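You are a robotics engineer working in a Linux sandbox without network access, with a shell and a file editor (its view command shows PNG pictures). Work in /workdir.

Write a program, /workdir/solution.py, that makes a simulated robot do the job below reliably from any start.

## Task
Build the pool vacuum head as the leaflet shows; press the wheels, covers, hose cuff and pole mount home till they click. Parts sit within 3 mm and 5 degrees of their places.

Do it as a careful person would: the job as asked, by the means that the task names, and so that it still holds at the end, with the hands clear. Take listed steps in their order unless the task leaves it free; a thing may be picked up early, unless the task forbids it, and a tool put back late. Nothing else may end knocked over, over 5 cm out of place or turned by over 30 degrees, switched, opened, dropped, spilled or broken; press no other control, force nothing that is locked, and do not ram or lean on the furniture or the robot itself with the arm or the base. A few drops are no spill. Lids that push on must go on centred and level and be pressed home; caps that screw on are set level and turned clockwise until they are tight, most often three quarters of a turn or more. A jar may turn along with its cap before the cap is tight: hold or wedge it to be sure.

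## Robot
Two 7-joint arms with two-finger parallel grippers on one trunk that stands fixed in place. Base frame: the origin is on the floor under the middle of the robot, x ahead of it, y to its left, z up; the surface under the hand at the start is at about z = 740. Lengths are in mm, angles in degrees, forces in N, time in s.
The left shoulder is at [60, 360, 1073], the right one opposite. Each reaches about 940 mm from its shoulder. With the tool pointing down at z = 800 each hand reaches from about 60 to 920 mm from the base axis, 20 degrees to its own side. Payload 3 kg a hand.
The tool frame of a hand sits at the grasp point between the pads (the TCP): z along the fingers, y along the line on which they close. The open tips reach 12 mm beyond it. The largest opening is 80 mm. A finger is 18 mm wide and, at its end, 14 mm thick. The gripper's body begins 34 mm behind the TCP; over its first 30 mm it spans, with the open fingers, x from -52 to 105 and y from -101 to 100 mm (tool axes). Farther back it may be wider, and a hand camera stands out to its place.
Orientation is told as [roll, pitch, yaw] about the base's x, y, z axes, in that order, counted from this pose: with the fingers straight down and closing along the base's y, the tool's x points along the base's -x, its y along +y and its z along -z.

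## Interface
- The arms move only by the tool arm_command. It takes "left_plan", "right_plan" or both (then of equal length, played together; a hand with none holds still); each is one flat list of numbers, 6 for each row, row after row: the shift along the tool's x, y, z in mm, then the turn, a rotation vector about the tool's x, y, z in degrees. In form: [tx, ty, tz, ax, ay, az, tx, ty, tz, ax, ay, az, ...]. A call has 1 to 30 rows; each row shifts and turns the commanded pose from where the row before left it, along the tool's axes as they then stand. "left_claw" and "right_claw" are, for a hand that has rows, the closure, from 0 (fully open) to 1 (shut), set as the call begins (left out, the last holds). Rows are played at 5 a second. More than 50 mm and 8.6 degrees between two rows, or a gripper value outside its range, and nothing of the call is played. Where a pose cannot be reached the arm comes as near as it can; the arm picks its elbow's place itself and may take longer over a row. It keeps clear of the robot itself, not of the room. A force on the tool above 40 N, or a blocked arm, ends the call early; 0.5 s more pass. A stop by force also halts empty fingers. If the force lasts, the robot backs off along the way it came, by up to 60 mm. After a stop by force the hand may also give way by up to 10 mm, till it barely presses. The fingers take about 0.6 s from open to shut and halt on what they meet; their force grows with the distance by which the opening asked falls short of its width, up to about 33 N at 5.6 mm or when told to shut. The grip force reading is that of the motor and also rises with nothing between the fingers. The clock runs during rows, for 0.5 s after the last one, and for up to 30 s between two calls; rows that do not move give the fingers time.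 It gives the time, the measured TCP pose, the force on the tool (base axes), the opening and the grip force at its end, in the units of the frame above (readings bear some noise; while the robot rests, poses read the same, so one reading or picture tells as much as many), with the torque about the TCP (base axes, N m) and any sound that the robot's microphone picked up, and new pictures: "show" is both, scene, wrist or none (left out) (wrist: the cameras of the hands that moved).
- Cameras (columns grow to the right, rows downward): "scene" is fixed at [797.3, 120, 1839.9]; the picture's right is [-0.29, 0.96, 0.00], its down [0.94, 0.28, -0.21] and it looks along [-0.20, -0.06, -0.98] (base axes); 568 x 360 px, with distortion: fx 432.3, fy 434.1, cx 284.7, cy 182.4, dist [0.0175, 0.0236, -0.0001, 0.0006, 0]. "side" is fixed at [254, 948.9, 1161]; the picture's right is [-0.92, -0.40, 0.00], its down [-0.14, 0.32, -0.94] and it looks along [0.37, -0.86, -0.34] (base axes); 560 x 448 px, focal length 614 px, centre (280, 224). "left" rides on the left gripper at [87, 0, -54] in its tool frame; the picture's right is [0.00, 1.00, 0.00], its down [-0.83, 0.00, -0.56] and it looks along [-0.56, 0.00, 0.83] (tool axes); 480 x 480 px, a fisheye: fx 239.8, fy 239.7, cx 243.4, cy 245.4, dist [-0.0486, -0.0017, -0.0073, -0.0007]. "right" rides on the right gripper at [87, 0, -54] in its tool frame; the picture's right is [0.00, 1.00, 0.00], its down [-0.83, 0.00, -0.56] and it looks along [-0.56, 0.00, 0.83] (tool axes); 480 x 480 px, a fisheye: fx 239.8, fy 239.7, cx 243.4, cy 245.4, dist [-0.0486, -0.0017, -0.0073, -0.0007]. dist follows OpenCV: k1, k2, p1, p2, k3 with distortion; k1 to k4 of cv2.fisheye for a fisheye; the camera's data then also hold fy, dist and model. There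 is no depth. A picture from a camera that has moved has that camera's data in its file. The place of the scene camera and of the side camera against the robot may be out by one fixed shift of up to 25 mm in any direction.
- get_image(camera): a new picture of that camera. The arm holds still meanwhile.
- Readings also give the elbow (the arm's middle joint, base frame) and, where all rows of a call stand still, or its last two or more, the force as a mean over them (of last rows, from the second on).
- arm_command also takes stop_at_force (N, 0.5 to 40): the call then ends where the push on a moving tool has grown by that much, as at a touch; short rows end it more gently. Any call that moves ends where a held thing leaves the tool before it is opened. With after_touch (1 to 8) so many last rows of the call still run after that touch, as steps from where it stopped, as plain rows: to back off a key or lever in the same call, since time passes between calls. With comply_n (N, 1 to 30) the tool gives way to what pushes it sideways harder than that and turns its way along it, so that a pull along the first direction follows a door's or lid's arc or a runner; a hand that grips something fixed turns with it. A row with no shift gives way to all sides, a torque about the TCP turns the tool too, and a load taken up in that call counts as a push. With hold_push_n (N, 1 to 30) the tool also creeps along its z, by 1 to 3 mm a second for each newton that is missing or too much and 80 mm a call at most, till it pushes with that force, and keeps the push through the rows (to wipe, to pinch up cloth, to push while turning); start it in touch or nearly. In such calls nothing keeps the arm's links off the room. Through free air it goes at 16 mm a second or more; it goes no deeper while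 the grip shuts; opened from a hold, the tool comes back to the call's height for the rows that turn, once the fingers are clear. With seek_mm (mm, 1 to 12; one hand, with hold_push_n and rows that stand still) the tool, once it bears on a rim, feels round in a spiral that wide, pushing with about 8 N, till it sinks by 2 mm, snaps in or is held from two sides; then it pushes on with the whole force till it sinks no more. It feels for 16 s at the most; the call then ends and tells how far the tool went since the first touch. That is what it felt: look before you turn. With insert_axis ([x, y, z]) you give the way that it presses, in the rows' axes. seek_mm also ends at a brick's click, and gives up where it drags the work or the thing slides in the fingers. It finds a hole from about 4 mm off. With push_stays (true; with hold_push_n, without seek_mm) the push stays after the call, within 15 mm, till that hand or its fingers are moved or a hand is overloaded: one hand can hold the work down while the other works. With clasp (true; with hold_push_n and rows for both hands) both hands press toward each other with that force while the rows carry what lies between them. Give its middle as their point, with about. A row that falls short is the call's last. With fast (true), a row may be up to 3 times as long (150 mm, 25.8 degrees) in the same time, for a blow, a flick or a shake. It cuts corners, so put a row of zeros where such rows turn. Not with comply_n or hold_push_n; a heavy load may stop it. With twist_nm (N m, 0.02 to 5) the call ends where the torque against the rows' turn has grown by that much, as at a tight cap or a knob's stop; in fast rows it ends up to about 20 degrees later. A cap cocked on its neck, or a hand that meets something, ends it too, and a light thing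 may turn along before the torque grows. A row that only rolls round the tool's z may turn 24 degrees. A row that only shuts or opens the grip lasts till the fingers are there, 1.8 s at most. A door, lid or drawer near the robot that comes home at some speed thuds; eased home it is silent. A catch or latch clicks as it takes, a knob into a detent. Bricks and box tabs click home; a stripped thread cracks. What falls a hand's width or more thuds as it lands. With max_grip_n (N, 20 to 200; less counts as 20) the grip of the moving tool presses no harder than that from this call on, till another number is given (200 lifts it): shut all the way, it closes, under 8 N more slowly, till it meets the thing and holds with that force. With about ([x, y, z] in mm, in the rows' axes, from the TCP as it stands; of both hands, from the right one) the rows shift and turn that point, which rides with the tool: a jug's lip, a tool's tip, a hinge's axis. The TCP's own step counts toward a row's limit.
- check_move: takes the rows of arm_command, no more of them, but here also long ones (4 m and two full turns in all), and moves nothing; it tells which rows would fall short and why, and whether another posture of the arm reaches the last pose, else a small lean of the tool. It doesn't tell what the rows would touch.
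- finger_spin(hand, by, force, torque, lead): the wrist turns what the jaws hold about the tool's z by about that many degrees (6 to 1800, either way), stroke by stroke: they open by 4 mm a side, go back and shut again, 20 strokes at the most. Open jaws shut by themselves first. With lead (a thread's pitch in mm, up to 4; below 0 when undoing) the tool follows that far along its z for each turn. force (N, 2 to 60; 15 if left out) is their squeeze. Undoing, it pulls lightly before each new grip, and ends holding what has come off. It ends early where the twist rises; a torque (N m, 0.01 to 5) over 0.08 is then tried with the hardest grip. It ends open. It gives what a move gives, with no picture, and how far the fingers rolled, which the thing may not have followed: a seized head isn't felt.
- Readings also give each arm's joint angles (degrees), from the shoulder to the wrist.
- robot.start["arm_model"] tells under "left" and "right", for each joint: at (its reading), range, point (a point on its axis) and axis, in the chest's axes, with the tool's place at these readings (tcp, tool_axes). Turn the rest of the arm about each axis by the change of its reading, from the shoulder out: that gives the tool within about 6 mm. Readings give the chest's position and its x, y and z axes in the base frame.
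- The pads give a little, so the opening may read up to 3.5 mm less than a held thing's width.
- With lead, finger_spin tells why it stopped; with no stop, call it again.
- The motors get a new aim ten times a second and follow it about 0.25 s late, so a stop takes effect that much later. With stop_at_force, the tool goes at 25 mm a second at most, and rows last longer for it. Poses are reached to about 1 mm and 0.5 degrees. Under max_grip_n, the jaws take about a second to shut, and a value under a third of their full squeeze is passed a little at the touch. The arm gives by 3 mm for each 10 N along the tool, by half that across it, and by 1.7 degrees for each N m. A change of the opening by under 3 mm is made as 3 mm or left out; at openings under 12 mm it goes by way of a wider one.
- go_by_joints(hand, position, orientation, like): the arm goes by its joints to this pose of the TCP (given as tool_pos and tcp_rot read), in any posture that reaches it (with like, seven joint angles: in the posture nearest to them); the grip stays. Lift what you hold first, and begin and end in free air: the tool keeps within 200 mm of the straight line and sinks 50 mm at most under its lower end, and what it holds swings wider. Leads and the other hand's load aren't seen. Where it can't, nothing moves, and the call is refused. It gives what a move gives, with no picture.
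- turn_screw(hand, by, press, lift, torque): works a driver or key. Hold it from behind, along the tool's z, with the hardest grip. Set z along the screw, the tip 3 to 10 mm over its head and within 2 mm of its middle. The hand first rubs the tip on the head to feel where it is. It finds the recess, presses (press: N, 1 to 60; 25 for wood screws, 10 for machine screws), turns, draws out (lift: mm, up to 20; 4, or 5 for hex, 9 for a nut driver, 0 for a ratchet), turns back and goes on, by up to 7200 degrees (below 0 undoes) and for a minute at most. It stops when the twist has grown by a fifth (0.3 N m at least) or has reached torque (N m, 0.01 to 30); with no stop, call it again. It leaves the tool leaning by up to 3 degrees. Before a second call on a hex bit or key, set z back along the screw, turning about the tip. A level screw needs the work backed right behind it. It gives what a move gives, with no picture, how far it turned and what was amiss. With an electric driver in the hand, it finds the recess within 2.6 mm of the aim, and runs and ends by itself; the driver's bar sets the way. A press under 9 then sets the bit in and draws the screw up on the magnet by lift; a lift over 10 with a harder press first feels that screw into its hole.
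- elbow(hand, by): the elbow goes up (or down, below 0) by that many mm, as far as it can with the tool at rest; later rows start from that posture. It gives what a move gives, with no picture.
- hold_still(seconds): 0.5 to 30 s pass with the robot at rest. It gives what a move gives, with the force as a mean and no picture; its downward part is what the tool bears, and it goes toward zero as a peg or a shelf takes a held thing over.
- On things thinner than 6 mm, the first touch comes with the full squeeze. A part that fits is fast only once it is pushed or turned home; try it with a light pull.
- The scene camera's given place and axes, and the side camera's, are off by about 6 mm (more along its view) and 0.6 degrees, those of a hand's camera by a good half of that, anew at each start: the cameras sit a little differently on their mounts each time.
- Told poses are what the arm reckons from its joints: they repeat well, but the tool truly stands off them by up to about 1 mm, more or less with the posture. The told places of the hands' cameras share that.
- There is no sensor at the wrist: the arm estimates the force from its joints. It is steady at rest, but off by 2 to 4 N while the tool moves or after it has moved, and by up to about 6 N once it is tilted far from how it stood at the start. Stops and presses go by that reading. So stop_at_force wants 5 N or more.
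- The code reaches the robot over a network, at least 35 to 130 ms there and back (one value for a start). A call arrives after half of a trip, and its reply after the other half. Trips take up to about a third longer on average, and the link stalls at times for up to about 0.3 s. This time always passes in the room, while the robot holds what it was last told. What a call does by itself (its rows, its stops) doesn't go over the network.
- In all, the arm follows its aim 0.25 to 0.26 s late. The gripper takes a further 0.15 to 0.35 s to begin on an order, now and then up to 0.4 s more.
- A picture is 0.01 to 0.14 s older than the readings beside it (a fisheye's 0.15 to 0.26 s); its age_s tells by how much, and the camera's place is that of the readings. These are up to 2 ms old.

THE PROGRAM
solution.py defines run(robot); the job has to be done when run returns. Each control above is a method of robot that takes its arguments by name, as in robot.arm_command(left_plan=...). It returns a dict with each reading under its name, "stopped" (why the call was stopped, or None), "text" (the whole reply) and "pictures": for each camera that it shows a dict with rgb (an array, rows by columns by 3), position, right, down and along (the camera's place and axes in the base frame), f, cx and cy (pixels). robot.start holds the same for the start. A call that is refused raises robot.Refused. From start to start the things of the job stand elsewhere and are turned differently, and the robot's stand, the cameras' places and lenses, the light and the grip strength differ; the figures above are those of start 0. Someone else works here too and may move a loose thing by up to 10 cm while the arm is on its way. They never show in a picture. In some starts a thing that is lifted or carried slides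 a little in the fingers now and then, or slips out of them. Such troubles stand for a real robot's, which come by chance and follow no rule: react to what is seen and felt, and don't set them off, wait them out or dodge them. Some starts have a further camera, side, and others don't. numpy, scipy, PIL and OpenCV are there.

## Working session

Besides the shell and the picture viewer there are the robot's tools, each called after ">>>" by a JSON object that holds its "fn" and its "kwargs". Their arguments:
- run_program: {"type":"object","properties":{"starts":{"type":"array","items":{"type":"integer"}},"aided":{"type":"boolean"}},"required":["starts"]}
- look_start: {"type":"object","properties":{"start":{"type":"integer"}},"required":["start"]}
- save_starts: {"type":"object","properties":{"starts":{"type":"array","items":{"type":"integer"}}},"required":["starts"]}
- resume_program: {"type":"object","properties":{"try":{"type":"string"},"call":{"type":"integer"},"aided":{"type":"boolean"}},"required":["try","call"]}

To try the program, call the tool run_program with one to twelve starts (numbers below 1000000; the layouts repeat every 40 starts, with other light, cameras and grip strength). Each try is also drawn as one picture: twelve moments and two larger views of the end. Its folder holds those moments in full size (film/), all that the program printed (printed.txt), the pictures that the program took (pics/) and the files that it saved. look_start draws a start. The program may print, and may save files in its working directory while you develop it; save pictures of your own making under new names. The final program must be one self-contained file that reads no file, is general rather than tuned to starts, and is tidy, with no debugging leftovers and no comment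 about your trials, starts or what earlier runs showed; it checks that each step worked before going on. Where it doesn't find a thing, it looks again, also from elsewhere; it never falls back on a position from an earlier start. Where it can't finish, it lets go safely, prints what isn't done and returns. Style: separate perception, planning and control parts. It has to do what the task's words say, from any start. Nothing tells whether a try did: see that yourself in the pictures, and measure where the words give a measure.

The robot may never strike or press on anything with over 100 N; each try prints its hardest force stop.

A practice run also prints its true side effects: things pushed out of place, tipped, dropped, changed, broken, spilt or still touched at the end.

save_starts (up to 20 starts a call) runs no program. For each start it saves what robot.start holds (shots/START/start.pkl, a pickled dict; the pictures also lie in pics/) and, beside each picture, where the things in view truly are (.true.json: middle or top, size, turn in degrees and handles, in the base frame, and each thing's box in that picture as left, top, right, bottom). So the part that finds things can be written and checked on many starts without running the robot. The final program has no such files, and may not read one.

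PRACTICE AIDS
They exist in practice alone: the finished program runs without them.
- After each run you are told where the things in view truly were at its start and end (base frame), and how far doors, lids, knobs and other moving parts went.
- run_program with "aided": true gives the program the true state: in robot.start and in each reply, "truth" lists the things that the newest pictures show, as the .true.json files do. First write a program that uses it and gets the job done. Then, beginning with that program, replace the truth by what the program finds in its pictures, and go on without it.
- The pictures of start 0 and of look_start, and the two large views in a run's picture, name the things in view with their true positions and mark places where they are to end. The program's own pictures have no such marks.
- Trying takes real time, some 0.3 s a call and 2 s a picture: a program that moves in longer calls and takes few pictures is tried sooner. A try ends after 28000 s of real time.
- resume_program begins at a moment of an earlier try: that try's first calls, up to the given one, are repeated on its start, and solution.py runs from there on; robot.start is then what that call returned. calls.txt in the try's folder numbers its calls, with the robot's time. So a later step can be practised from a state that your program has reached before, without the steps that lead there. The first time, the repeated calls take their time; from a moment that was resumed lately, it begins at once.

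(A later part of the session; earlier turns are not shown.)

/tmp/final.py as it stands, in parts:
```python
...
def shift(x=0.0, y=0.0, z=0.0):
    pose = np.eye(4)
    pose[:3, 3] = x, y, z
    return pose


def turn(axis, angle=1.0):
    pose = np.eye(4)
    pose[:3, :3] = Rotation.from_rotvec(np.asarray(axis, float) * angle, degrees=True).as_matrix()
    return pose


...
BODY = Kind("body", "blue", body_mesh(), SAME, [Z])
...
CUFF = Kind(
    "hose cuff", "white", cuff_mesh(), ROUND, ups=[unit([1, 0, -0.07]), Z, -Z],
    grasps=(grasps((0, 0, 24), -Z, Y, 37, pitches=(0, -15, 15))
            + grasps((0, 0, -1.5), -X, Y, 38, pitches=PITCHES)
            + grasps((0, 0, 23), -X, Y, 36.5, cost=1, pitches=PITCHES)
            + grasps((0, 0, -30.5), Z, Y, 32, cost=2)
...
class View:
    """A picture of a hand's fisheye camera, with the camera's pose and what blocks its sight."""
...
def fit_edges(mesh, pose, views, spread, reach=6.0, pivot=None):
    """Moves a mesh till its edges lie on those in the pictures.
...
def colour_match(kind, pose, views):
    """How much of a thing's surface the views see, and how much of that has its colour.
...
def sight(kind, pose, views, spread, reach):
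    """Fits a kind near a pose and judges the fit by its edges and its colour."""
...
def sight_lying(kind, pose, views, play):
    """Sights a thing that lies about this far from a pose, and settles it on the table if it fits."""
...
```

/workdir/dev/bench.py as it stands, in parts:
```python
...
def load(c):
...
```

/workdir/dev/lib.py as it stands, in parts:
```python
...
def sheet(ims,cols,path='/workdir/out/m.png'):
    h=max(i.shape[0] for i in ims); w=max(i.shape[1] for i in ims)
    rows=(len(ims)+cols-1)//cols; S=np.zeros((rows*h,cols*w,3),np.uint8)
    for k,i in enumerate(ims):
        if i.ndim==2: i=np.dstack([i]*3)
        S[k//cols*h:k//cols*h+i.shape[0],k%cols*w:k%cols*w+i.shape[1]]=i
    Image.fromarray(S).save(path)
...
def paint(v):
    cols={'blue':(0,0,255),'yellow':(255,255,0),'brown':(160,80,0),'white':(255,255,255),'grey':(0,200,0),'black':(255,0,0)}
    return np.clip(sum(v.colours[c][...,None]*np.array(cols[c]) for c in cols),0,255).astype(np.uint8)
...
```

```bash
cd /workdir/dev; cat mont.py; cat show.sh; cat tail.py; cat rep.sh; cat rep2.py; cat replay.py; cat ed.py
```

```text
import sys
from PIL import Image
# usage: mont.py cols scale crop(l,t,r,b or -) files...
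cols=int(sys.argv[1]); sc=float(sys.argv[2]); crop=sys.argv[3]
ims=[Image.open(f).convert('RGB') for f in sys.argv[4:]]
if crop!='-': ims=[i.crop(tuple(map(int,crop.split(',')))) for i in ims]
ims=[i.resize((int(i.width*sc),int(i.height*sc)),Image.LANCZOS) for i in ims]
w=max(i.width for i in ims);h=max(i.height for i in ims)
W=Image.new('RGB',(w*cols,h*((len(ims)+cols-1)//cols)))
for i,im in enumerate(ims): W.paste(im,(w*(i%cols),h*(i//cols)))
W.save('/workdir/out/m.png')
#!/bin/sh
# show.sh folder from to
awk -v a=$2 -v b=$3 '{n=substr($2,2)+0} n>=a && n<=b' /workdir/runs/$1/trace.txt | cut -c8-${4:-190} | uniq


# ---- development trace (not part of the final program) ----
import pickle, time, traceback
_run = run
_T = {'f': None, 'clock': 0, 'n': 0}
def _p(*a):
    print(f"{_T['clock']:6.1f} #{_T['n']:<3}", *a, file=_T['f'], flush=True)
def _r(v, n=1): return ' '.join(f'{x:.{n}f}' for x in np.ravel(v))
def _e(kind, pose):
    tr = _T.get('truth') or []; tr = tr['things'] if isinstance(tr, dict) else tr
    c = [t for t in tr if t['name'] == {'weight': 'ballast weight', 'cover': 'weight cover'}.get(kind.name, kind.name)]
    if not c or not kind.seats: return ''
    t = min(c, key=lambda t: np.linalg.norm(pose[:3, 3] - t['centre']))
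    return f" err {_r(pose[:3, 3] - t['centre'], 0)} tilt {t.get('tilt')}"
class _Tap:
    def __init__(s, robot):
        s._r = robot; s.start = robot.start; s.Refused = robot.Refused; s.log = open('log.pkl', 'wb')
        pickle.dump(('start', {}, {k: v for k, v in robot.start.items() if k != 'pictures'}), s.log)
    def __getattr__(s, name):
        def f(**k):
            job = _T['job']; state = dict(things=[(t.kind.name, t.state, None if t.pose is None else t.pose.copy(), t.seat) for t in job.scene.things], mounts=dict(job.rig.mounts), holds={h: (o.grasp.pose, o.anchor) for h, o in job.rig.holds.items()})
            try: r = getattr(s._r, name)(**k)
            except s.Refused as e:
                _p('REFUSED', name, str(e)[:200]); pickle.dump((name, k, str(e)), s.log); raise
            _T['n'] += 1; _T['clock'] = r['clock']
            c = dict(r); c['pictures'] = {h: dict(p, rgb=cv2.imencode('.png', p['rgb'])[1]) for h, p in r['pictures'].items()}
            pickle.dump((name, k, c, state), s.log); s.log.flush()
            if r.get('truth'): _T['truth'] = r['truth']
            extra = [l for l in r['text'].split('\n') if not l.startswith(('left', 'right', 'chest', 'clock', 'stopped', 'picture', 'stops so far'))]
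            if r['stopped'] and 'as was asked' not in r['stopped']: extra.append(r['stopped'])
            if extra: _p('   text', name, extra)
            return r
        return f
def _wrap(cls, name, before=None, after=None):
    old = getattr(cls, name) if cls else globals()[name]
    def f(*a, **k):
        b = before(*a, **k) if before else None
        r = old(*a, **k)
        if after: after(r, b, *a, **k)
        return r
    setattr(cls, name, f) if cls else globals().__setitem__(name, f)
def _trace():
    _wrap(Job, '__init__', lambda s, r: _T.__setitem__('job', s))
    _wrap(Job, 'pick', lambda s, t, c: _p('PICK', t.kind.name, c.hand, f'cost {c.cost:.1f}'))
    _wrap(Job, 'insert', lambda s, h, c: _p('INSERT', h, 'seat', c.seat, f'cost {c.cost:.1f} lean {lean_of(c.tool):.0f}'))
    _wrap(Job, 'hand_over', lambda s, h, c, p: _p('HANDOVER', h, f'cost {c.cost:.1f}'))
    _wrap(Job, 'set_down', lambda s, h: _p('SETDOWN', h))
    _wrap(Job, 'look_for', lambda s, t: _p('LOOKFOR', t.kind.name))
    _wrap(Job, 'close_on', None, lambda r, b, s, h, t, P, g: _p('   closed', h, _r(s.rig.tool(h)[:3, 3]), 'ROUGH' * g.rough, f'w {g.width:.0f} lean {lean_of(s.rig.tool(h)):.0f} gap', s.rig.gap(h), 'off', _r(pose_step(inv(g.pose) @ s.rig.holds[h].anchor))))
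    _wrap(Setback, '__init__', lambda s, m: _p('SETBACK', m))
    _wrap(None, 'camera_mount', None, lambda r, b, v, p: _p('   mount', len(v), _r(pose_step(r[0]), 2), f'misfit {r[1]:.1f}'))
    _wrap(None, 'find', None, lambda r, b, k, v, kn, a, t: _p('   find', k[0].name, len(k), 'thorough' * t, [f'{o.kind.name} {_r(o.pose[:3, 3], 0)} up {_r(o.pose[2, :3])} q{o.quality:.2f}{_e(o.kind, o.pose)}' for o in r]))
    _wrap(None, 'sight_lying', None, lambda r, *a: _T.__setitem__('q', r.quality))
    _wrap(Scene, 'follow', lambda s, t, *a: t.pose, lambda r, b, s, t, v, *a: _p('   follow', t.kind.name, len(v), r, f"q{_T['q']:.2f}", _r(t.pose[:3, 3]), 'd', _r((t.pose - b)[:3, 3]), f'{gap_between(b, t.pose)[1]:.1f}deg', _e(t.kind, t.pose)))
    _wrap(None, 'fit_edges', None, lambda r, *a: _T.setdefault('s', []).append(r.support))
    _wrap(Hold, 'see', lambda s, *a: (_T.__setitem__('s', []), s.anchor)[1], lambda r, b, s, *a: _p('   hold', r, _r(pose_step(inv(b) @ s.grasp.pose)), 'SLID' * (b is not s.anchor), 'sup', _r(_T['s'][::2], 2)))
    _wrap(None, 'sight', None, lambda r, *a: _T.__setitem__('sight', r))
    _wrap(Scene, 'sits', None, lambda r, b, s, t, v: _p('   sits', r, f"q{_T['sight'].quality:.2f}", _r(pose_step(inv(s.body.pose @ t.kind.seats[t.seat]) @ _T['sight'].pose))))
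    _wrap(None, 'colour_match', None, lambda r, *a: _T.__setitem__('cm', r))
    _wrap(Scene, 'is_missing', None, lambda r, b, s, t, v: (r or t.state == 'seated') and _p('   missing', t.kind.name, t.state, r, _r(_T['cm'], 2)))
    def glided(r, b, s, h, g, **k):
        if not r or k.get('pace', 25) < 2.5:
            hold = s.holds.get(h); hs = ''
            if hold: hs = 'part in body ' + _r((inv(s.scene.body.pose) @ hold.thing.pose)[:3, 3])
            _p('   glide', h, 'ran' if r else 'STOP', k, 'to goal', _r((g - s.tool(h))[:3, 3]), hs)
    _wrap(Rig, 'glide', None, glided)
def run(robot):
    global print
    _T['f'] = open('trace.txt', 'w'); _pr = print; print = lambda *a, **k: None if str(a[0]).startswith('Setback') else _pr(*a, **k); _trace(); t = time.process_time()
    try: _run(_Tap(robot))
    except Exception: _p(traceback.format_exc()); raise
    finally: _p('END cpu', round(time.process_time() - t))
#!/bin/sh
for d in /workdir/runs/$1_start*; do echo "=== $(basename $d): $(tail -n 3 $d/printed.txt | grep -E 'built|Not fitted')"; grep -E "SETBACK|END|SETDOWN|ROUGH|Traceback|REFUSED|seek " $d/trace.txt | cut -c8-100 | sed 's/SETBACK //; s/ out of the fingers//; s/ where it was//; s/ part in body.*//' | awk '{k=$0; sub(/^ *#[0-9]+ +/,"",k); if(k==p){c++}else{if(p!="")printf "%s%s; ", f, (c>1?" x" c:""); f=$0;p=k;c=1}} END{print f}' | tr -s ' '; done
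import sys,glob,re
for d in sorted(glob.glob(f'/workdir/runs/{sys.argv[1]}_start*')):
    if len(sys.argv)>2 and d.split('start')[1] not in sys.argv[2:]: continue
    print('=====',d.split('/')[-1]); out=[]
    for l in open(d+'/trace.txt'):
        m=re.match(r'\s*[\d.]+ #(\d+)\s+(.*)',l)
        if not m: continue
        n,t=m.groups(); s=None
        if 'CHAOS drop' in t: s='\n#%s DROP %s:'%(n,t.split('of ')[1])
        elif 'GIVE UP' in t: s='GIVEUP#'+n
        elif t.startswith('SETBACK'):
            s=t[8:]
            for a,b in (('no longer where','gone'),('held up','heldup'),('no free way','noway'),('slipped','SLIP'),('missed','missed'),('can be taken','notake'),('nowhere','nowhere'),("made out",'unseen'),('would not go','nogo'),('not in its seat','notseated'),('is not free','notfree'),("can't be brought",'nobring'),('is gone','GONE'),('lies in the way','inway'),('no room','noroom'),('has slid','slid'),("can't look",'nolook')):
                if a in s: s=b+('B' if 'body' in s else '')
        elif t.startswith('closed'): s='R' if 'ROUGH' in t else 'c'
        elif t.startswith('SETDOWN'): s='down'
        elif t.startswith('PRESS'): s='PRESS'
        elif t.startswith('INSERT'): s='ins'
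        elif 'snap' in t: s='!'
        elif t.startswith('sits True'): s='sits'
        elif 'Traceback' in t: s='CRASH'
        if s:
            if out and out[-1][0]==s: out[-1][1]+=1
            else: out.append([s,1])
    print(' '.join(s+('x%d'%c if c>1 else '') for s,c in out))
"""Replays a run's own solution.py on its log and stores the scene's state after each call."""
import sys,pickle,os,cv2,numpy as np
folder=f'/workdir/runs/{sys.argv[1]}'; limit=int(sys.argv[2]) if len(sys.argv)>2 else 10**6
src=open(folder+'/solution.py').read().split('# ---- development trace')[0]
exec(compile(src,'sol','exec'))
f=open(folder+'/log.pkl','rb'); states={}
class Done(BaseException): pass
class R:
    class Refused(Exception): pass
    start=pickle.load(f)[2]; n=0
    def __getattr__(s,name):
        def g(**k):
            states[s.n]=dict(things=[(t.kind.name,t.state,None if t.pose is None else t.pose.copy(),t.seat) for t in job.scene.things],mounts=dict(job.rig.mounts),holds={h:(o.grasp.pose,o.anchor) for h,o in job.rig.holds.items()})
            try: nm,kk,r=pickle.load(f)[:3]
            except Exception: raise Done
            assert nm==name
            if isinstance(r,str): raise s.Refused(r)
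            s.n+=1
            if s.n>limit: raise Done
            r['pictures']={h:dict(p,rgb=cv2.imdecode(p['rgb'],1)) for h,p in r['pictures'].items()}; return r
        return g
job=Job(R())
try: job.build(); job.finish()
except Done: pass
pickle.dump(states,open(folder+'/states.pkl','wb'))
def sub(path, old, new, count=1):
    s=open(path).read(); assert s.count(old)>=1, (path, old); open(path,'w').write(s.replace(old,new,count))
def between(path, a, b, new):
    s=open(path).read(); i=s.index(a); j=s.index(b,i) if b else len(s); open(path,'w').write(s[:i]+new+s[j:])
G,M,C,F,P,K,J=[f'/workdir/dev/src/{n}.py' for n in ('10_geometry','20_models','30_camera','32_find','40_planning','50_control','60_job')]
```

```bash
cd /workdir; P=runs/032_start200/pics; python3 dev/mont.py 4 0.8 - $P/427_left.png $P/427_right.png $P/436_right.png $P/438_right.png $P/446_right.png $P/449_left.png $P/451_left.png $P/454_left.png $P/456_left.png $P/462_left.png $P/466_left.png $P/472_left.png; ls $P | grep png | tr '\n' ' '
```

```text
000_left.png 000_right.png 000_scene.png 000_side.png 003_left.png 006_left.png 008_left.png 011_left.png 013_left.png 016_left.png 019_right.png 022_right.png 024_right.png 027_right.png 029_right.png 032_right.png 035_right.png 037_right.png 040_right.png 044_left.png 046_left.png 049_left.png 053_left.png 055_left.png 066_left.png 069_left.png 069_right.png 079_right.png 081_right.png 090_right.png 096_left.png 098_left.png 108_left.png 110_left.png 110_right.png 120_right.png 122_right.png 129_right.png 133_right.png 135_right.png 146_right.png 149_left.png 149_right.png 160_left.png 162_left.png 170_left.png 174_left.png 176_left.png 185_left.png 187_left.png 187_right.png 198_right.png 200_left.png 200_right.png 210_left.png 213_left.png 219_left.png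 223_left.png 225_left.png 231_left.png 233_left.png 243_left.png 245_left.png 248_left.png 251_left.png 257_left.png 259_left.png 269_left.png 271_left.png 275_right.png 277_right.png 284_right.png 286_right.png 295_right.png 298_right.png 301_right.png 303_right.png 309_right.png 311_right.png 321_right.png 323_right.png 326_left.png 328_left.png 333_right.png 335_right.png 341_right.png 343_right.png 354_right.png 357_left.png 359_left.png 363_right.png 365_right.png 372_right.png 379_left.png 381_left.png 384_left.png 386_left.png 389_left.png 391_left.png 397_left.png 399_left.png 410_left.png 413_left.png 415_left.png 424_left.png 427_left.png 427_right.png 436_right.png 438_right.png 446_right.png 449_left.png 451_left.png 454_left.png 456_left.png 462_left.png 466_left.png 472_left.png 474_left.png 476_left.png 478_left.png 480_left.png 482_left.png 484_left.png 486_left.png 488_left.png 492_right.png 494_right.png 496_right.png 498_right.png 500_right.png 502_right.png 505_right.png 509_right.png 511_right.png 517_right.png 521_right.png 523_right.png 526_right.png 528_right.png 535_left.png 538_left.png 541_left.png 547_left.png 550_left.png 553_left.png 559_left.png 561_left.png 566_right.png 569_right.png 572_right.png 574_right.png 580_right.png 583_right.png 586_right.png 588_right.png 591_right.png 594_right.png 600_right.png 602_right.png 605_right.png 607_right.png 613_right.png 616_right.png 620_right.png 626_right.png 628_right.png 632_left.png 636_left.png 638_left.png 644_left.png 
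```

View /workdir/out/m.png

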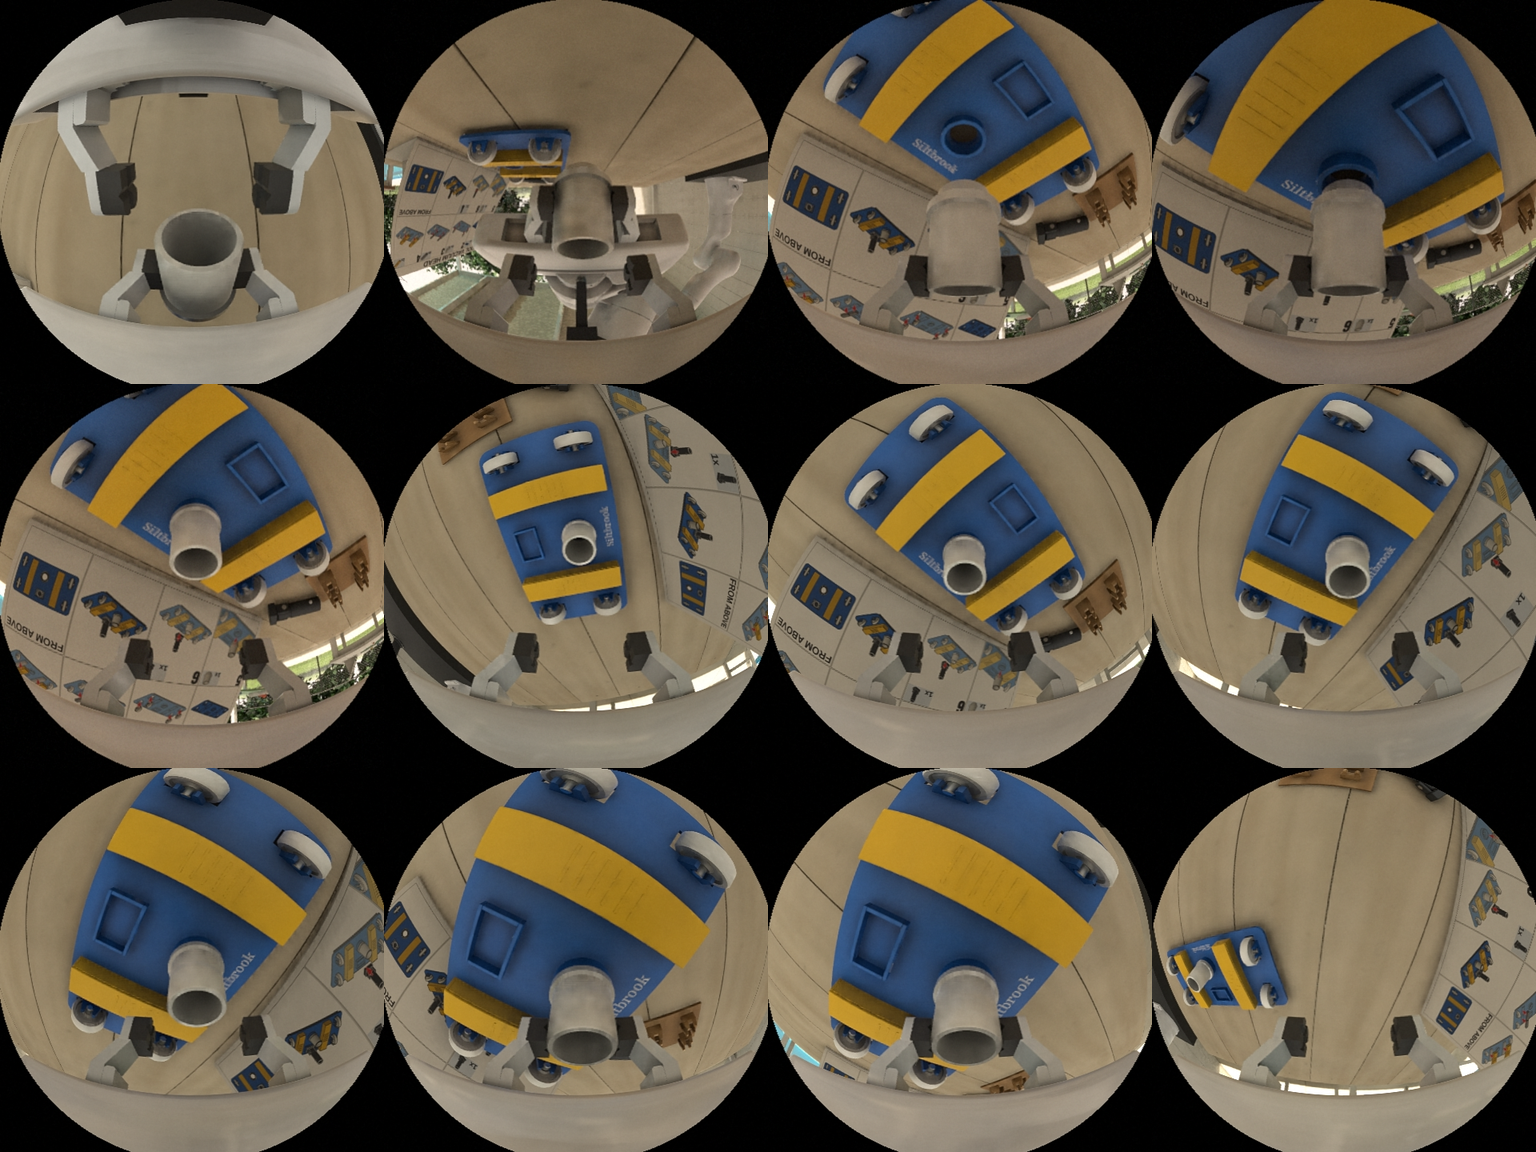

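```bash
cd /workdir; cat dev/src/30_camera.py; cat runs/032_start200/pics/446_right.json; cat dev/lib.py | head -60
```

```text
# ======================================================================================
# Perception
# ======================================================================================

class View:
    """A picture of a hand's fisheye camera, with the camera's pose and what blocks its sight."""

    FIELD = np.radians(56)

    def __init__(self, picture, mount=np.eye(4), blockers=()):
        self.light = (np.asarray(picture["rgb"], np.float32) / 255) ** 2.2
        self.told = frame(picture["position"], picture["right"], picture["along"])
        self.pose = self.told @ mount
        self.focal = np.array([picture["f"], picture.get("fy", picture["f"])])
        self.centre = np.array([picture["cx"], picture["cy"]])
        self.lens = np.r_[picture["dist"][::-1], 1.0]
        self.blockers = list(blockers)
        self.colours = self.classify(np.asarray(picture["rgb"], np.float32))

    @property
    def eye(self):
        return self.pose[:3, 3]

    def project(self, points):
        local = (points - self.eye) @ self.pose[:3, :3]
        radius = np.hypot(local[..., 0], local[..., 1]) + 1e-9
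        angle = np.minimum(np.arctan2(radius, local[..., 2]), 1.4)
        scale = angle * np.polyval(self.lens, angle ** 2) / radius
        return self.centre + self.focal * local[..., :2] * scale[..., None]

    def ground(self, points):
        """Where the lines of sight through these points meet the table."""
        sight = points - self.eye
        return self.eye + sight * (TABLE - self.eye[2]) / sight[..., 2:]

    def past(self, things):
        """The same view with these things blocking its sight as well."""
        view = copy.copy(self)
        view.blockers = self.blockers + [(thing.kind.mesh, thing.pose) for thing in things]
        return view

    def sees(self, points):
        seen = unit(points - self.eye) @ self.pose[:3, 2] > np.cos(self.FIELD)
        for mesh, pose in self.blockers:
            back = inv(pose)
            seen[seen] = ~mesh.hides(apply(back, self.eye), apply(back, points[seen]))
        return seen

    def sample(self, image, pixels):
        flat = pixels.reshape(len(pixels), -1, 2).astype(np.float32)
        values = cv2.remap(image, flat, None, cv2.INTER_LINEAR, borderMode=cv2.BORDER_REPLICATE)
        return values.reshape(pixels.shape[:-1] + image.shape[2:])

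    def classify(self, rgb):
        """For each colour a picture of how much each pixel has it, judged against the table top."""
        red, green, blue = np.log(cv2.GaussianBlur(rgb, (0, 0), 0.8) + 4).transpose(2, 0, 1)
        light, warm = (red + green + blue) / 3, red - blue
        table = self.eye * [1, 1, 0] + TABLE * Z + plane_points(-350, 350, -350, 350, 10).reshape(-1, 3)
        pixels = np.vstack([self.centre, self.project(table[self.sees(table)])])
        tints = self.sample(warm, pixels)
        tints = tints[(tints > 0.06) & (tints < 0.6)]
        warm = warm - (np.median(tints) if len(tints) else 0.25)
        bare = cv2.erode((np.abs(warm) < 0.07) * (light > 3.5).astype(np.float32), np.ones((5, 5)))
        usual = np.median(np.r_[light.mean(), self.sample(light, pixels)[self.sample(bare, pixels) > 0.5]])
        bare *= light > usual - 0.45
        light = light - ((cv2.GaussianBlur(light * bare, (0, 0), 30) + 0.02 * usual)
                         / (cv2.GaussianBlur(bare, (0, 0), 30) + 0.02))
        plain = ramp(warm, -0.07, -0.13) * ramp(warm, -0.75, -0.55)
        return {"blue": ramp(warm, -0.6, -0.8), "yellow": ramp(warm, 0.65, 0.85),
                "brown": ramp(warm, 0.13, 0.23) * ramp(warm, 0.85, 0.65),
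                "white": plain * ramp(light, -0.22, 0.0),
                "grey": plain * ramp(light, 0.35, 0.15) * ramp(light, -0.85, -0.65),
                "black": ramp(warm, 0.05, -0.08) * ramp(warm, -0.75, -0.55) * ramp(light, -0.45, -0.65),
                "paper": ramp(np.abs(warm), 0.07, 0.13)}


def ramp(values, none, full):
    return np.clip((values - none) / (full - none), 0, 1).astype(np.float32)


def plane_points(x_from, x_to, y_from, y_to, pitch):
    x, y = np.meshgrid(np.arange(x_from, x_to, pitch), np.arange(y_from, y_to, pitch))
    return np.dstack([x, y, 0 * x]).astype(float)


class EdgeScan:
    """Points on the visible edges of a posed mesh, each with the picture's edge strength across it."""

    PITCH = 0.5

    def __init__(self, view, mesh, pose, reach):
        self.view = view
        eye, up = apply(inv(pose), view.eye), pose[2, :3]
        sight = unit(eye - (mesh.start + mesh.end) / 2)
        left, right = (sight * mesh.left).sum(1), (sight * mesh.right).sum(1)
        outline = left * right < 0
        shade = (mesh.left - mesh.right) @ up
        crease = (np.minimum(left, right) > 0.1) & (np.abs(shade) > 0.5)
        span = np.linalg.norm(view.project(apply(pose, mesh.end))
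                              - view.project(apply(pose, mesh.start)), axis=1)
        ends = np.cumsum(np.minimum(span, 600) * (outline | crease))
        spacing = np.clip(ends[-1] / 700, 3, 8)
        marks = np.arange(spacing / 2, ends[-1], spacing)
        edge = np.searchsorted(ends, marks)
        share = 1 - (ends[edge] - marks) / np.minimum(span[edge], 600)
        points = mesh.start[edge] + share[:, None] * (mesh.end - mesh.start)[edge]
        seen = view.sees(apply(pose, points))
        seen[seen] = ~mesh.hides(eye, points[seen])
        self.edge, self.share, self.points = edge[seen], share[seen], points[seen]
        self.outline = outline[self.edge]
        self.pixels = view.project(apply(pose, self.points))
        onward = self.points + 0.1 * unit(mesh.end - mesh.start)[self.edge]
        along = unit(view.project(apply(pose, onward)) - self.pixels)
        self.across = np.column_stack([along[:, 1], -along[:, 0]])
        self.offsets = np.arange(-reach, reach + self.PITCH / 2, self.PITCH)
        self.strength = np.zeros((0, len(self.offsets)))
        if len(self.points):
            self.strength = self.measure(along, np.sign(shade[self.edge]))

    def measure(self, along, brighter):
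        """Outlines may have any contrast; at a crease the face that looks up is the brighter one."""
        strip = (self.pixels[:, None, None] + self.across[:, None, None] * self.offsets[:, None, None]
                 + along[:, None, None] * np.arange(-2.0, 2.5)[:, None])
        colours = self.view.sample(self.view.light, strip).mean(2)
        slope = ndimage.gaussian_filter1d(colours, 0.7 / self.PITCH, axis=1, order=1) / self.PITCH
        slope /= 0.04 + 2.2 * colours.mean((1, 2))[:, None, None]
        grey = slope.mean(2)
        contrast = np.sqrt(grey ** 2 + 2 * slope.var(2))
        return np.where(self.outline[:, None], contrast, np.maximum(grey * brighter[:, None], 0))

    def offsets_at(self, points):
        return ((self.view.project(points) - self.pixels) * self.across).sum(-1)

    def peaks(self):
        """Where the strength has its local peaks, and how much of a true edge each one is."""
        below, here, above = self.strength[:, :-2], self.strength[:, 1:-1], self.strength[:, 2:]
        peak = (here > below) & (here >= above)
        between = np.where(peak, (above - below) / (2 * np.maximum(2 * here - above - below, 1e-9)), 0)
        return self.offsets[1:-1] + self.PITCH * between, peak * here ** 2 / (here ** 2 + 0.025 ** 2)

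    def nearest_peaks(self, offsets, width):
        """For each point the offset of the best edge near the given one, and a weight for it."""
        place, worth = self.peaks()
        worth = worth * np.exp(-0.5 * ((place - offsets[:, None]) / width) ** 2)
        best = (worth * self.strength[:, 1:-1] ** 0.3).argmax(1)[:, None]
        place, weight = (np.take_along_axis(v, best, 1)[:, 0] for v in (place, worth))
        return np.where(weight > 0, place, offsets), weight

    def blurred_worth(self, blur):
        """For each point and offset, how good the best edge near that offset is."""
        worth = np.pad(self.peaks()[1] * np.minimum(self.strength[:, 1:-1] / 0.1, 1) ** 0.3, ((0, 0), (1, 1)))
        taps = self.PITCH * np.arange(-round(3 * blur / self.PITCH), round(3 * blur / self.PITCH) + 1)
        spread = ndimage.grey_dilation(np.log(worth + 1e-3), structure=-0.5 * (taps[None] / blur) ** 2)
        return np.pad(np.exp(spread)[:, 1:-1], ((0, 0), (1, 1)))


@dataclass
class Fit:
    """A pose found in pictures, and the share of the model's edges that the pictures bear out."""
    pose: np.ndarray
    support: float = 0.0
    count: int = 0
    information: np.ndarray = None


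def fit_edges(mesh, pose, views, spread, reach=6.0, pivot=None):
    """Moves a mesh till its edges lie on those in the pictures.

    spread says how far the given pose may be out, along and about the pivot's axes (the base's
    axes through the mesh's origin if none is given); reach says the same in pixels.
    """
    pivot = shift(*pose[:3, 3]) if pivot is None else pivot
    local = inv(pivot) @ pose
    spread = np.asarray(spread, float)
    guesses = np.random.default_rng(0).normal(size=(1500, 6)) * np.linspace(0, 1.5, 1500)[:, None]
    step, weights = np.zeros(6), np.zeros(0)
    for stage, widths in enumerate([(2.0, 1.5, 1.2), (1.5, 1.0, 1.0), (1.0, 0.8, 0.8)]):
        here = pivot @ step_pose(step) @ local
        scans = [EdgeScan(view, mesh, here, 4 if stage else reach + 3) for view in views]
        scans = [scan for scan in scans if len(scan.points)]
        if not scans:
            return Fit(pose)
        nudged = [pivot @ step_pose(step + 0.01 * one) @ local for one in np.eye(6)]
        slopes = [np.column_stack([scan.offsets_at(apply(p, scan.points)) for p in nudged]) / 0.01
                  for scan in scans]
        slope, change = np.vstack(slopes), np.zeros(6)
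        if stage == 0:
            change = likeliest_step(scans, slopes, guesses, spread)
        for width in widths:
            peaks = [scan.nearest_peaks(s @ change, width) for scan, s in zip(scans, slopes)]
            places, weights = (np.concatenate(v) for v in zip(*peaks))
            weighted = slope.T * weights / (0.8 * width) ** 2 / (1 + weights.sum() / (80 * len(scans)))
            change = np.linalg.solve(weighted @ slope + np.diag(spread ** -2),
                                     weighted @ places - step / spread ** 2)
        step = step + change
    return Fit(pivot @ step_pose(step) @ local, float(weights.mean()), len(weights), weighted @ slope)


def likeliest_step(scans, slopes, guesses, spread):
    """Of many guessed steps, in ever narrower clouds, the one that puts most points on edges."""
    centre = np.zeros(6)
    for scale, blur in ((1.0, 2.0), (0.35, 1.3), (0.12, 0.8)):
        steps = centre + scale * guesses * spread
        score = -0.5 * ((steps / spread) ** 2).sum(1)
        for scan, slope in zip(scans, slopes):
            worth = scan.blurred_worth(blur)
            index = np.rint((slope @ steps.T - scan.offsets[0]) / scan.PITCH).astype(int)
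            score += np.take_along_axis(worth, np.clip(index, 0, worth.shape[1] - 1), 1).sum(0)
        centre = steps[score.argmax()]
    return centre
{"position": [676.8, 54.6, 905.6], "right": [-0.6264, 0.7795, 0.0101], "down": [0.4916, 0.3849, 0.7812], "along": [0.605, 0.4942, -0.6242], "f": 239.8, "cx": 243.4, "cy": 245.4, "fy": 239.7, "dist": [-0.0486, -0.0017, -0.0073, -0.0007], "model": "fisheye", "age_s": 0.25}import glob,pickle,json,time,sys,os
src=''.join(open(f).read() for f in sorted(glob.glob('/workdir/dev/src/*.py')))
open('/tmp/_sol.py','w').write(src)
exec(compile(src,'/tmp/_sol.py','exec'))
from PIL import Image
def survey_of(n): return pickle.load(open(f'/workdir/runs/008_start{n}/survey.pkl','rb'))
def truth_of(n):
    out={}
    for f in glob.glob(f'/workdir/shots/{n%40}/pics/*.true.json'):
        d=json.load(open(f)); d=d['things'] if isinstance(d,dict) and 'things' in d else d
        for t in d: out[(t['name'],tuple(t['centre']))]=t
    return list(out.values())
def sheet(ims,cols,path='/workdir/out/m.png'):
    h=max(i.shape[0] for i in ims); w=max(i.shape[1] for i in ims)
    rows=(len(ims)+cols-1)//cols; S=np.zeros((rows*h,cols*w,3),np.uint8)
    for k,i in enumerate(ims):
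        if i.ndim==2: i=np.dstack([i]*3)
        S[k//cols*h:k//cols*h+i.shape[0],k%cols*w:k%cols*w+i.shape[1]]=i
    Image.fromarray(S).save(path)
def draw(im,view,mesh,pose,col=(255,0,0),k=1):
    s=EdgeScan(view,mesh,pose,1)
    for p in s.pixels:
        cv2.circle(im,(int(round(((p[0]+.5)*k-.5)*8)),int(round(((p[1]+.5)*k-.5)*8))),2,col,-1,cv2.LINE_AA,3)
MT={'left':step_pose(np.array([-0.91,-3.57,-7.94,-0.27,0.34,0.21])),'right':step_pose(np.array([1.6,1.68,2.8,-0.03,-0.19,0.1]))}
def tool_of(r,h): 
    T=shift(*r[h+'_tool_pos']); T[:3,:3]=Rotation.from_euler('xyz',r[h+'_tcp_rot'],degrees=True).as_matrix()@TOOL_DOWN[:3,:3]; return T
def view_of(h,r,mount=np.eye(4)): return View(r['pictures'][h],mount,[(own_hand_mesh(r[h+'_finger_gap']),tool_of(r,h))])
def paint(v):
    cols={'blue':(0,0,255),'yellow':(255,255,0),'brown':(160,80,0),'white':(255,255,255),'grey':(0,200,0),'black':(255,0,0)}
    return np.clip(sum(v.colours[c][...,None]*np.array(cols[c]) for c in cols),0,255).astype(np.uint8)
STARTS=[4, 6, 20, 22, 29, 36, 37, 39, 0, 17, 11,3]
NAMES={'vacuum head body':BODY,'ballast weight':WEIGHT,'wheel':WHEEL,'weight cover':COVER,'hose cuff':CUFF,'pole mount':POLE_MOUNT,'wheel holder':HOLDER,'leaflet':LEAFLET}
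def true_pose(t):
    k=NAMES[t['name']]; c=t['centre']; R=turn(Z,t['yaw'])
    if k in (BODY,HOLDER,LEAFLET): return shift(c[0],c[1],740)@R
    if k is CUFF: return shift(*c)@R@turn(Y,94)
    if k is POLE_MOUNT: return shift(*c)@R@turn(X,89)
    return shift(*c)@R
def err_of(thing,truth):
    c=[t for t in truth if NAMES[t['name']] is thing.kind]
    if not c: return None
    t=min(c,key=lambda t:np.linalg.norm(true_pose(t)[:3,3]-thing.pose[:3,3])); P=true_pose(t)
    Q=thing.kind.nearest_twin(thing.pose,P)
    return np.round(Q[:3,3]-P[:3,3],1), round(gap_between(P,Q)[1],1), t.get('tilt')
def log_of(folder):
    out=[]; f=open(f'/workdir/runs/{folder}/log.pkl','rb')
    while True:
        try: e=pickle.load(f)
        except Exception: break
        if isinstance(e[2],str): continue
        out.append(e)
    return out
def reply_of(log,n):
    r=dict(log[n][2]); r['pictures']={h:dict(p,rgb=cv2.imdecode(p['rgb'],1)) for h,p in r['pictures'].items()}; return r
def zoom(view,rgb,point,half=70,k=4):
    c=np.rint(view.project(np.asarray(point,float))).astype(int); x0,y0=np.clip(c-half,0,480-2*half)
    return cv2.resize(rgb,None,fx=k,fy=k,interpolation=cv2.INTER_CUBIC),(slice(y0*k,(y0+2*half)*k),slice(x0*k,(x0+2*half)*k))
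KIND={k.name:k for k in LEAFLET_ORDER+[BODY,HOLDER,LEAFLET]}
class Run:
    def __init__(s,folder):
```

```bash
cd /workdir; sed -n 215,469p dev/src/40_planning.py; cat dev/chaos.py
```

```text
        It is inf if that leaves less room than the least, and grows with each failure at such a pose.
        """
        if lean_of(tool) > MOST_LEAN:
            return np.inf
        arm, boxes, room = self.arms[hand], hand_boxes(grasp.gap, grasp.width), 6.0
        for share in (0, 0.2, 0.45, 0.7, 1):
            room = min(room, self.obstacles.distance(shift(*share * (gate - tool)[:3, 3]) @ tool, boxes, 6))
            if room < least:
                return np.inf
        posture, strain = arm.posture(tool)
        if posture is None:
            return np.inf
        outer = arm.posture(gate, posture)[0]
        if outer is None or np.abs(outer - posture).max() > 45:
            return np.inf
        if self.obstacles.ball_distance(arm.forward([posture, outer])[1]) < BERTH:
            return np.inf
        failures = sum(max(gap_between(other, tool)) < 12 for other in arm.failures)
        return strain + (lean_of(tool) / 20) ** 2 + 2 / max(room, 0.5) + 4 * failures

    def seat_cost(self, hand, tool, grasp, least):
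        if lean_of(tool) > 22 - 4 * least or grasp.width > 40:
            return np.inf
        return self.reach_cost(hand, tool, raised(tool, GATE), grasp, least)

    def insertion(self, hand, grasp):
        """The best free seat for the part as this hand holds it."""
        choices = []
        for seat in self.open_seats:
            for twin in self.kind.turns:
                tool = self.scene.body.pose @ self.kind.seats[seat] @ twin @ grasp.pose
                choices.append(Choice(self.seat_cost(hand, tool, grasp, 0.3), hand, tool, grasp, seat))
        return cheapest(choices)

    @cached_property
    def open_seats(self):
        """The free seats that no loose thing lies in or over."""
        strays = Obstacles([thing for thing in self.scene.among("loose") if thing not in (self.thing, self.scene.body)])
        seats = {seat: apply(self.scene.body.pose @ self.kind.seats[seat], self.kind.mesh.surface[0])
                 for seat in self.scene.free_seats(self.kind)}
        return [seat for seat, points in seats.items()
                if strays.tree.query(np.vstack([points, points + 15 * Z]), distance_upper_bound=2.5)[0].min() > 2]

    def handover(self, hand, grasp, depth=2):
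        """The best grasp for the other hand to take the part in, on its way to a seat."""
        best, taker = Choice(), OTHER[hand]
        for taken in sorted(self.kind.grasps, key=lambda one: one.cost):
            rest = self.HANDOVER + taken.cost
            if rest >= best.cost:
                break
            onward = self.insertion(taker, taken).cost
            if depth > 1 and onward > self.HANDOVER and taken.cost < 1.6:
                onward = min(onward, self.handover(taker, taken, depth - 1).cost)
            if rest + onward < best.cost:
                meeting = exchange(self.kind, grasp, taken)
                best = cheapest([best, Choice(rest + onward + meeting.cost, taker, meeting.tool, taken)])
        return best

    def onward_cost(self, hand, grasp):
        direct = self.insertion(hand, grasp).cost
        return direct if direct < self.HANDOVER else min(direct, self.handover(hand, grasp).cost)

    def take_cost(self, hand, tool, grasp, least=1.2):
        return self.reach_cost(hand, tool, gate_of(tool), grasp, least)

    def pick(self, pose, detour=DETOUR):
        """The best pick of the part at this pose; detour is the cost of setting it down elsewhere."""
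        best = Choice()
        for grasp, hand in itertools.product(sorted(self.kind.grasps, key=lambda one: one.cost), self.arms):
            tools = sorted((pose @ twin @ grasp.pose for twin in self.kind.turns), key=lean_of)
            if grasp.cost >= best.cost or lean_of(tools[0]) > MOST_LEAN:
                continue
            reach = cheapest(Choice(self.take_cost(hand, tool, grasp), tool=tool)
                             for tool in tools if grasp.cost + (lean_of(tool) / 20) ** 2 < best.cost)
            if grasp.cost + reach.cost < best.cost:
                cost = grasp.cost + reach.cost + min(self.onward_cost(hand, grasp), detour)
                best = cheapest([best, Choice(cost, hand, reach.tool, grasp)])
        for grasp in rough_grasps(self.kind, pose) if best.cost > detour + 8 else ():
            if detour + 8 + grasp.cost >= best.cost:
                break
            tool = pose @ grasp.pose
            best = cheapest([best] + [Choice(detour + 5 + grasp.cost + self.take_cost(hand, tool, grasp),
                                             hand, tool, grasp) for hand in self.arms])
        return best

    def press(self):
        """The best pose of a hand with its fingertips, a little apart, just over the top of the seated part."""
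        top = np.r_[self.thing.pose[:2, 3], apply(self.thing.pose, self.kind.mesh.corners)[:, 2].max() + 18]
        grasp = Grasp(np.eye(4), 0.0)
        tools = [frame(top, side * self.scene.body.pose[:3, 0], -Z) for side in (1, -1)]
        return cheapest(Choice(self.take_cost(hand, tool, grasp), hand, tool, grasp)
                        for hand in self.arms for tool in tools)

    def set_down(self, hand, grasp):
        """Where to lay the held part on the table so that it can be taken well from there."""
        hanging = TOOL_DOWN @ inv(grasp.pose)
        hanging = raised(hanging, -min(apply(hanging, self.kind.mesh.corners)[:, 2].min(), -14))
        hanging[:2, 3] = 0
        settled = min((self.kind.resting(up) @ twin for up in self.kind.ups for twin in self.kind.turns),
                      key=lambda pose: lean_of(pose @ grasp.pose))
        fallback = Choice()
        for spot in itertools.islice(self.free_spots(), 8):
            for rest in (settled, hanging):
                tools = [shift(*spot, TABLE) @ turn(Z, yaw) @ rest @ grasp.pose for yaw in range(0, 360, 30)]
                choices = [Choice(self.reach_cost(hand, tool, raised(tool, GATE), grasp, 0.5), hand, tool, grasp)
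                           for tool in tools]
                choices = sorted((one for one in choices if one.cost < np.inf), key=lambda one: one.cost)
                for choice in choices[:2]:
                    if rest is hanging or self.pick(choice.tool @ inv(grasp.pose), np.inf).cost < self.DETOUR:
                        return choice
                if choices:
                    fallback = cheapest([fallback] + choices)
                    break
        return fallback

    def free_spots(self):
        """Yields places of bare table that lie well apart, the roomiest and handiest first."""
        spots = plane_points(360, 780, -380, 380, 20).reshape(-1, 3) + (TABLE + 12) * Z
        room = np.minimum(self.obstacles.tree.query(spots)[0] - self.kind.mesh.radius, 60)
        order, given = np.argsort(np.linalg.norm(spots[:, :2] - (480, 0), axis=1) / 8 - room), []
        for spot in spots[order][room[order] > 15, :2]:
            if all(np.linalg.norm(spot - other) > 70 for other in given):
                given.append(spot)
                yield spot

    def crowding(self, pose):
        """Whether the part at this pose would come close to another thing."""
        return self.obstacles.tree.query(apply(pose, self.kind.mesh.surface[0]))[0].min() < 8

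    def meeting_place(self, hand, given, taken):
        """The best pose of the part for a handover: low, easy for both arms, over bare table."""
        grasps = {hand: given, OTHER[hand]: taken}
        left, right = (grasps[side].pose[:3, 2] for side in ("left", "right"))
        middle = (given.pose[:3, 3] + taken.pose[:3, 3]) / 2
        down = left + right if np.linalg.norm(left + right) > 0.3 else -given.pose[:3, 0]
        pair, found = frame(middle, right - left, down), []
        for x, y, forward in itertools.product((380, 460, 540, 620), (-120, 0, 120), (0, 25)):
            below = self.obstacles.tree.query([x, y, TABLE + 15])[0]
            for height in (110, 140, 180, 240):
                pose = shift(x, y, TABLE + height) @ turn(Y, -forward) @ frame((0, 0, 0), Y, -Z) @ inv(pair)
                cost = height / 40 + 3 * (below < 45)
                for side, grasp in grasps.items():
                    cost += self.meeting_cost(side, pose @ grasp.pose, grasp) if cost < np.inf else 0
                if cost < np.inf:
                    found.append(Choice(cost, tool=pose))
                    break
        return cheapest(found).tool

    def meeting_cost(self, hand, tool, grasp):
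        arm = self.arms[hand]
        if self.obstacles.distance(tool, load_boxes(self.kind, grasp.pose, 80), 30) < BERTH + 8:
            return np.inf
        posture, strain = arm.posture(tool)
        if posture is None:
            return np.inf
        outer = arm.posture(backed(tool, GATE), posture)[0]
        if outer is None or np.abs(outer - posture).max() > 45:
            return np.inf
        clear = self.obstacles.ball_distance(arm.forward([posture, outer])[1]) > BERTH + 8
        return strain if clear else np.inf


class PathPlanner:
    """Finds moves by the joints that keep one arm and its load off the things and the other arm."""

    def __init__(self, arm, boxes, obstacles, other_arm, other_posture, other_boxes):
        self.arm, self.boxes, self.obstacles = arm, boxes, obstacles
        tools, balls = other_arm.forward(other_posture)
        self.other_tool, self.other_balls, self.other_boxes = tools[0], balls[0], other_boxes
        self.outline = boxes_mesh(boxes).surface[0][::6]

    def room(self, posture):
        """The least distance from the arm in this posture to anything, up to twice the berth."""
        (tool,), (balls,) = self.arm.forward(posture)
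        apart = np.linalg.norm(balls[:, None] - self.other_balls, axis=2) - Arm.RADII[:, None] - Arm.RADII
        outline = apply(tool, self.outline)
        to_links = np.linalg.norm(outline[:, None] - self.other_balls, axis=2) - Arm.RADII
        back = inv(self.other_tool)
        to_hand = [box_distance(self.other_boxes, apply(back, balls[i:i + 1])) - Arm.RADII[i] for i in (-3, -2, -1)]
        return min(self.obstacles.distance(tool, self.boxes, 2 * BERTH), self.obstacles.ball_distance(balls),
                   apart.min(), to_links.min(), *to_hand, box_distance(self.other_boxes, apply(back, outline)))

    def is_clear(self, start, goal, least):
        steps = np.linspace(start, goal, int(np.abs((goal - start) * [1, 1, 1, 1, 0.5, 0.5, 0.25]).max() / 1.5) + 3)
        places = self.arm.forward(steps)[0][:, :3, 3]
        if places[:, 2].min() < min(places[0, 2], places[-1, 2]) - 35:
            return False
        order = np.argsort(np.random.default_rng(0).random(len(steps)))
        return all(self.room(steps[i]) >= least for i in order)

    def clearing(self, posture, least):
        """The roomiest posture that is a short, clear step away from this one."""
        tool = self.arm.forward(posture)[0][0]
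        steps = [self.arm.posture(shift(*60 * unit(way)) @ tool, posture)[0]
                 for way in itertools.product((-1, 0, 1), (0, -1, 1), (1, 0)) if any(way)]
        return max((step for step in steps if step is not None and self.is_clear(posture, step, least)),
                   key=self.room, default=posture)

    def routes(self, start, goal):
        """Lists of postures by way of which the arm might go, the shortest first."""
        lift, random = -np.eye(7)[1], np.random.default_rng(0)
        routes = [[]] + [[start + share * (goal - start) + angle * lift for share in shares]
                         for angle in (5, 10, 18, 30) for shares in ((0.5,), (0.2, 0.8), (0, 0.5, 1))]
        routes += [[start + 12 * lift, self.arm.parked, goal + 12 * lift], [self.arm.parked]]
        routes += [[start + 8 * lift, (start + goal) / 2 + 15 * lift + random.normal(0, 22, 7), goal + 8 * lift]
                   for _ in range(40)]
        return [[np.clip(via, self.arm.limits[:, 0] + 6, self.arm.limits[:, 1] - 6) for via in route]
                for route in routes]

    def paths(self, start, goal):
        """Yields clear lists of postures that end at the goal; if need be, they first step out of tight places."""
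        ends = [lowest(tool, self.boxes) for tool in self.arm.forward([start, goal])[0]]
        self.obstacles.floor = min(CRUISE, *ends) - BERTH
        if self.room(goal) < 4:
            return
        for berth, roundabout in itertools.product((BERTH, BERTH / 2), (False, True)):
            least = min(berth, self.room(start) - 1, self.room(goal) - 1)
            head = [start] + [self.clearing(start, least) for _ in range(roundabout)]
            tail = [self.clearing(goal, least) for _ in range(roundabout)] + [goal]
            for route in self.routes(head[-1], tail[0]):
                stops = head + route + tail
                if all(self.is_clear(a, b, least) for a, b in zip(stops, stops[1:])):
                    yield stops[1:]


def corner_first(kind, seat, sides, play, height):
    """A snug part's pose when it leans so that the corner of its foot on these sides leads.

    That corner is at this height over its place in the seat, with this much play to both its walls.
    It lies lower than the two corners next to it by a third of the seat's depth.
    """
    corner = np.multiply(kind.snug_corner, (*sides, 1))
    lean = turn(np.degrees([-1 / corner[1], 1 / corner[0], 0]) * kind.rims[-1] / 6)
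    aside = np.multiply(sides, play if kind.hollow else -play)
    return seat @ shift(*aside, height) @ shift(*corner) @ lean @ shift(*-corner)


def viewpoints(arm, boxes, obstacles, target, height, heading, aside):
    """Tool poses that put the camera over a target, best first.

    heading counts from the arm's reach; aside is how far the camera should be off the target's vertical.
    """
    outward = np.degrees(np.arctan2(*(target - arm.shoulder)[1::-1]))
    found = []
    for yaw, lean, off in itertools.product(range(-180, 180, 30), (0, 18, 35), (37, 87)):
        tool = (shift(*target) @ turn(Z, outward) @ turn(Y, -lean) @ turn(Z, yaw) @ TOOL_DOWN
                @ shift(off - CAMERA_X, 0, -height))
        posture, strain = arm.posture(tool)
        cost = strain + (lean / 18) ** 2 + (off != aside) + (((yaw - heading + 180) % 360 - 180) / 25) ** 2
        found.append((cost, tool, posture))
    for cost, tool, posture in sorted(found, key=lambda one: one[0]):
        if (cost < np.inf and obstacles.distance(tool, boxes, 30) > BERTH + 10
                and obstacles.ball_distance(arm.forward(posture)[1]) > BERTH + 10):
            yield tool

# ---- development stress test: lets parts fall on purpose, or leaves them unpressed ----
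_insert = Job.insert
_drops = {}
def _mode(s): return _T.setdefault('mode', int(abs(s.scene.body.pose[0, 3]) * 1000) % 3)
def _chaos_insert(s, hand, choice):
    rng = _T.setdefault('rng', np.random.default_rng(int(abs(s.scene.body.pose[0, 3]) * 1000)))
    thing = s.rig.holds[hand].thing
    most = [{}, {'weight': 1, 'cover': 1}, {'weight': 1, 'hose cuff': 1, 'pole mount': 1}][_mode(s)].get(thing.kind.name, 0)
    if _drops.get(thing, 0) < most:
        _drops[thing] = _drops.get(thing, 0) + 1
        at = choice.tool[:3, 3] + [*rng.normal(0, 22, 2), GATE + rng.uniform(0, 30) - 50 * rng.integers(2)]
        at[2] = max(at[2], choice.tool[2, 3] + 50)
        tool = turn(np.r_[rng.normal(0, 8, 2), rng.normal(0, 20)]) @ choice.tool; tool[:3, 3] = at
        s.rig.travel(hand, tool); s.rig.holds.pop(hand); s.rig.set_jaws(hand, min(80, choice.grasp.width + 25))
        thing.state, thing.pose[2, 3] = 'lost', TABLE + 10
        raise Setback('CHAOS drop of ' + thing.kind.name)
    return _insert(s, hand, choice)
Job.insert = _chaos_insert
_home = Insertion.press_home
_lazy = set()
def _lazy_home(s):
    if s.kind.clicks and s.hold.thing not in _lazy and not s.clicked and s.height < 0.6 * s.kind.rims[-1]:
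        _lazy.add(s.hold.thing); _p('CHAOS unpressed', s.kind.name, round(s.height, 1)); return True
    return _home(s)
Insertion.press_home = _lazy_home
_wrap(Job, 'press', lambda s, t: _p('PRESS', t.kind.name))
```

```bash
cd /workdir/dev; cat > t7.py <<'E'
from lib import *
def pic(folder,name):
    d=json.load(open(f'/workdir/runs/{folder}/pics/{name}.json')); d['rgb']=np.array(Image.open(f'/workdir/runs/{folder}/pics/{name}.png').convert('RGB')); return d
ims=[]
for name in ('436_right','446_right','449_left','451_left','454_left'):
    p=pic('032_start200',name); v=View(p)
    b=shift(721,123,740)@turn(Z,83)
    for play in (12,5,3): 
        o=sight_lying(BODY,b,[v],play); b=o.pose
    seat=b@CUFF.seats[0]
    one=sight(CUFF,seat,[v],[1.5,1.5,2.5,3,3,2],8)
    f=fit_edges(CUFF.mesh,seat,[v],[1.5,1.5,2.5,3,3,2],8)
    print(name,b[:3,3].round(1),round(o.quality,2),'colour',np.round(colour_match(CUFF,seat,[v]),2),'q',round(one.quality,2),'support',round(f.support,2),(one.pose-seat)[:3,3].round(1))
    ims+= [p['rgb'],paint(v)]
sheet(ims[2:8],4)
E
python3 t7.py
```

```text
436_right [722.9 117.7 744.2] 0.19 colour [1.   0.02] q 0.01 support 0.32 [ 1.2 -0.  -2.3]
446_right [723.8 123.1 744.4] 0.14 colour [1.   0.07] q 0.11 support 0.8 [ 0.4 -4.4 -1.1]
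449_left [726.2 118.8 739.4] 0.21 colour [1.  0.7] q 0.61 support 0.83 [ 0.1 -1.  -4.4]
451_left [727.7 120.4 738.7] 0.2 colour [1.  0.4] q 0.32 support 0.76 [ 0.8  1.2 -2.3]
454_left [727.7 120.  739.3] 0.22 colour [1.   0.64] q 0.52 support 0.77 [ 0.9 -0.8 -2.6]
```

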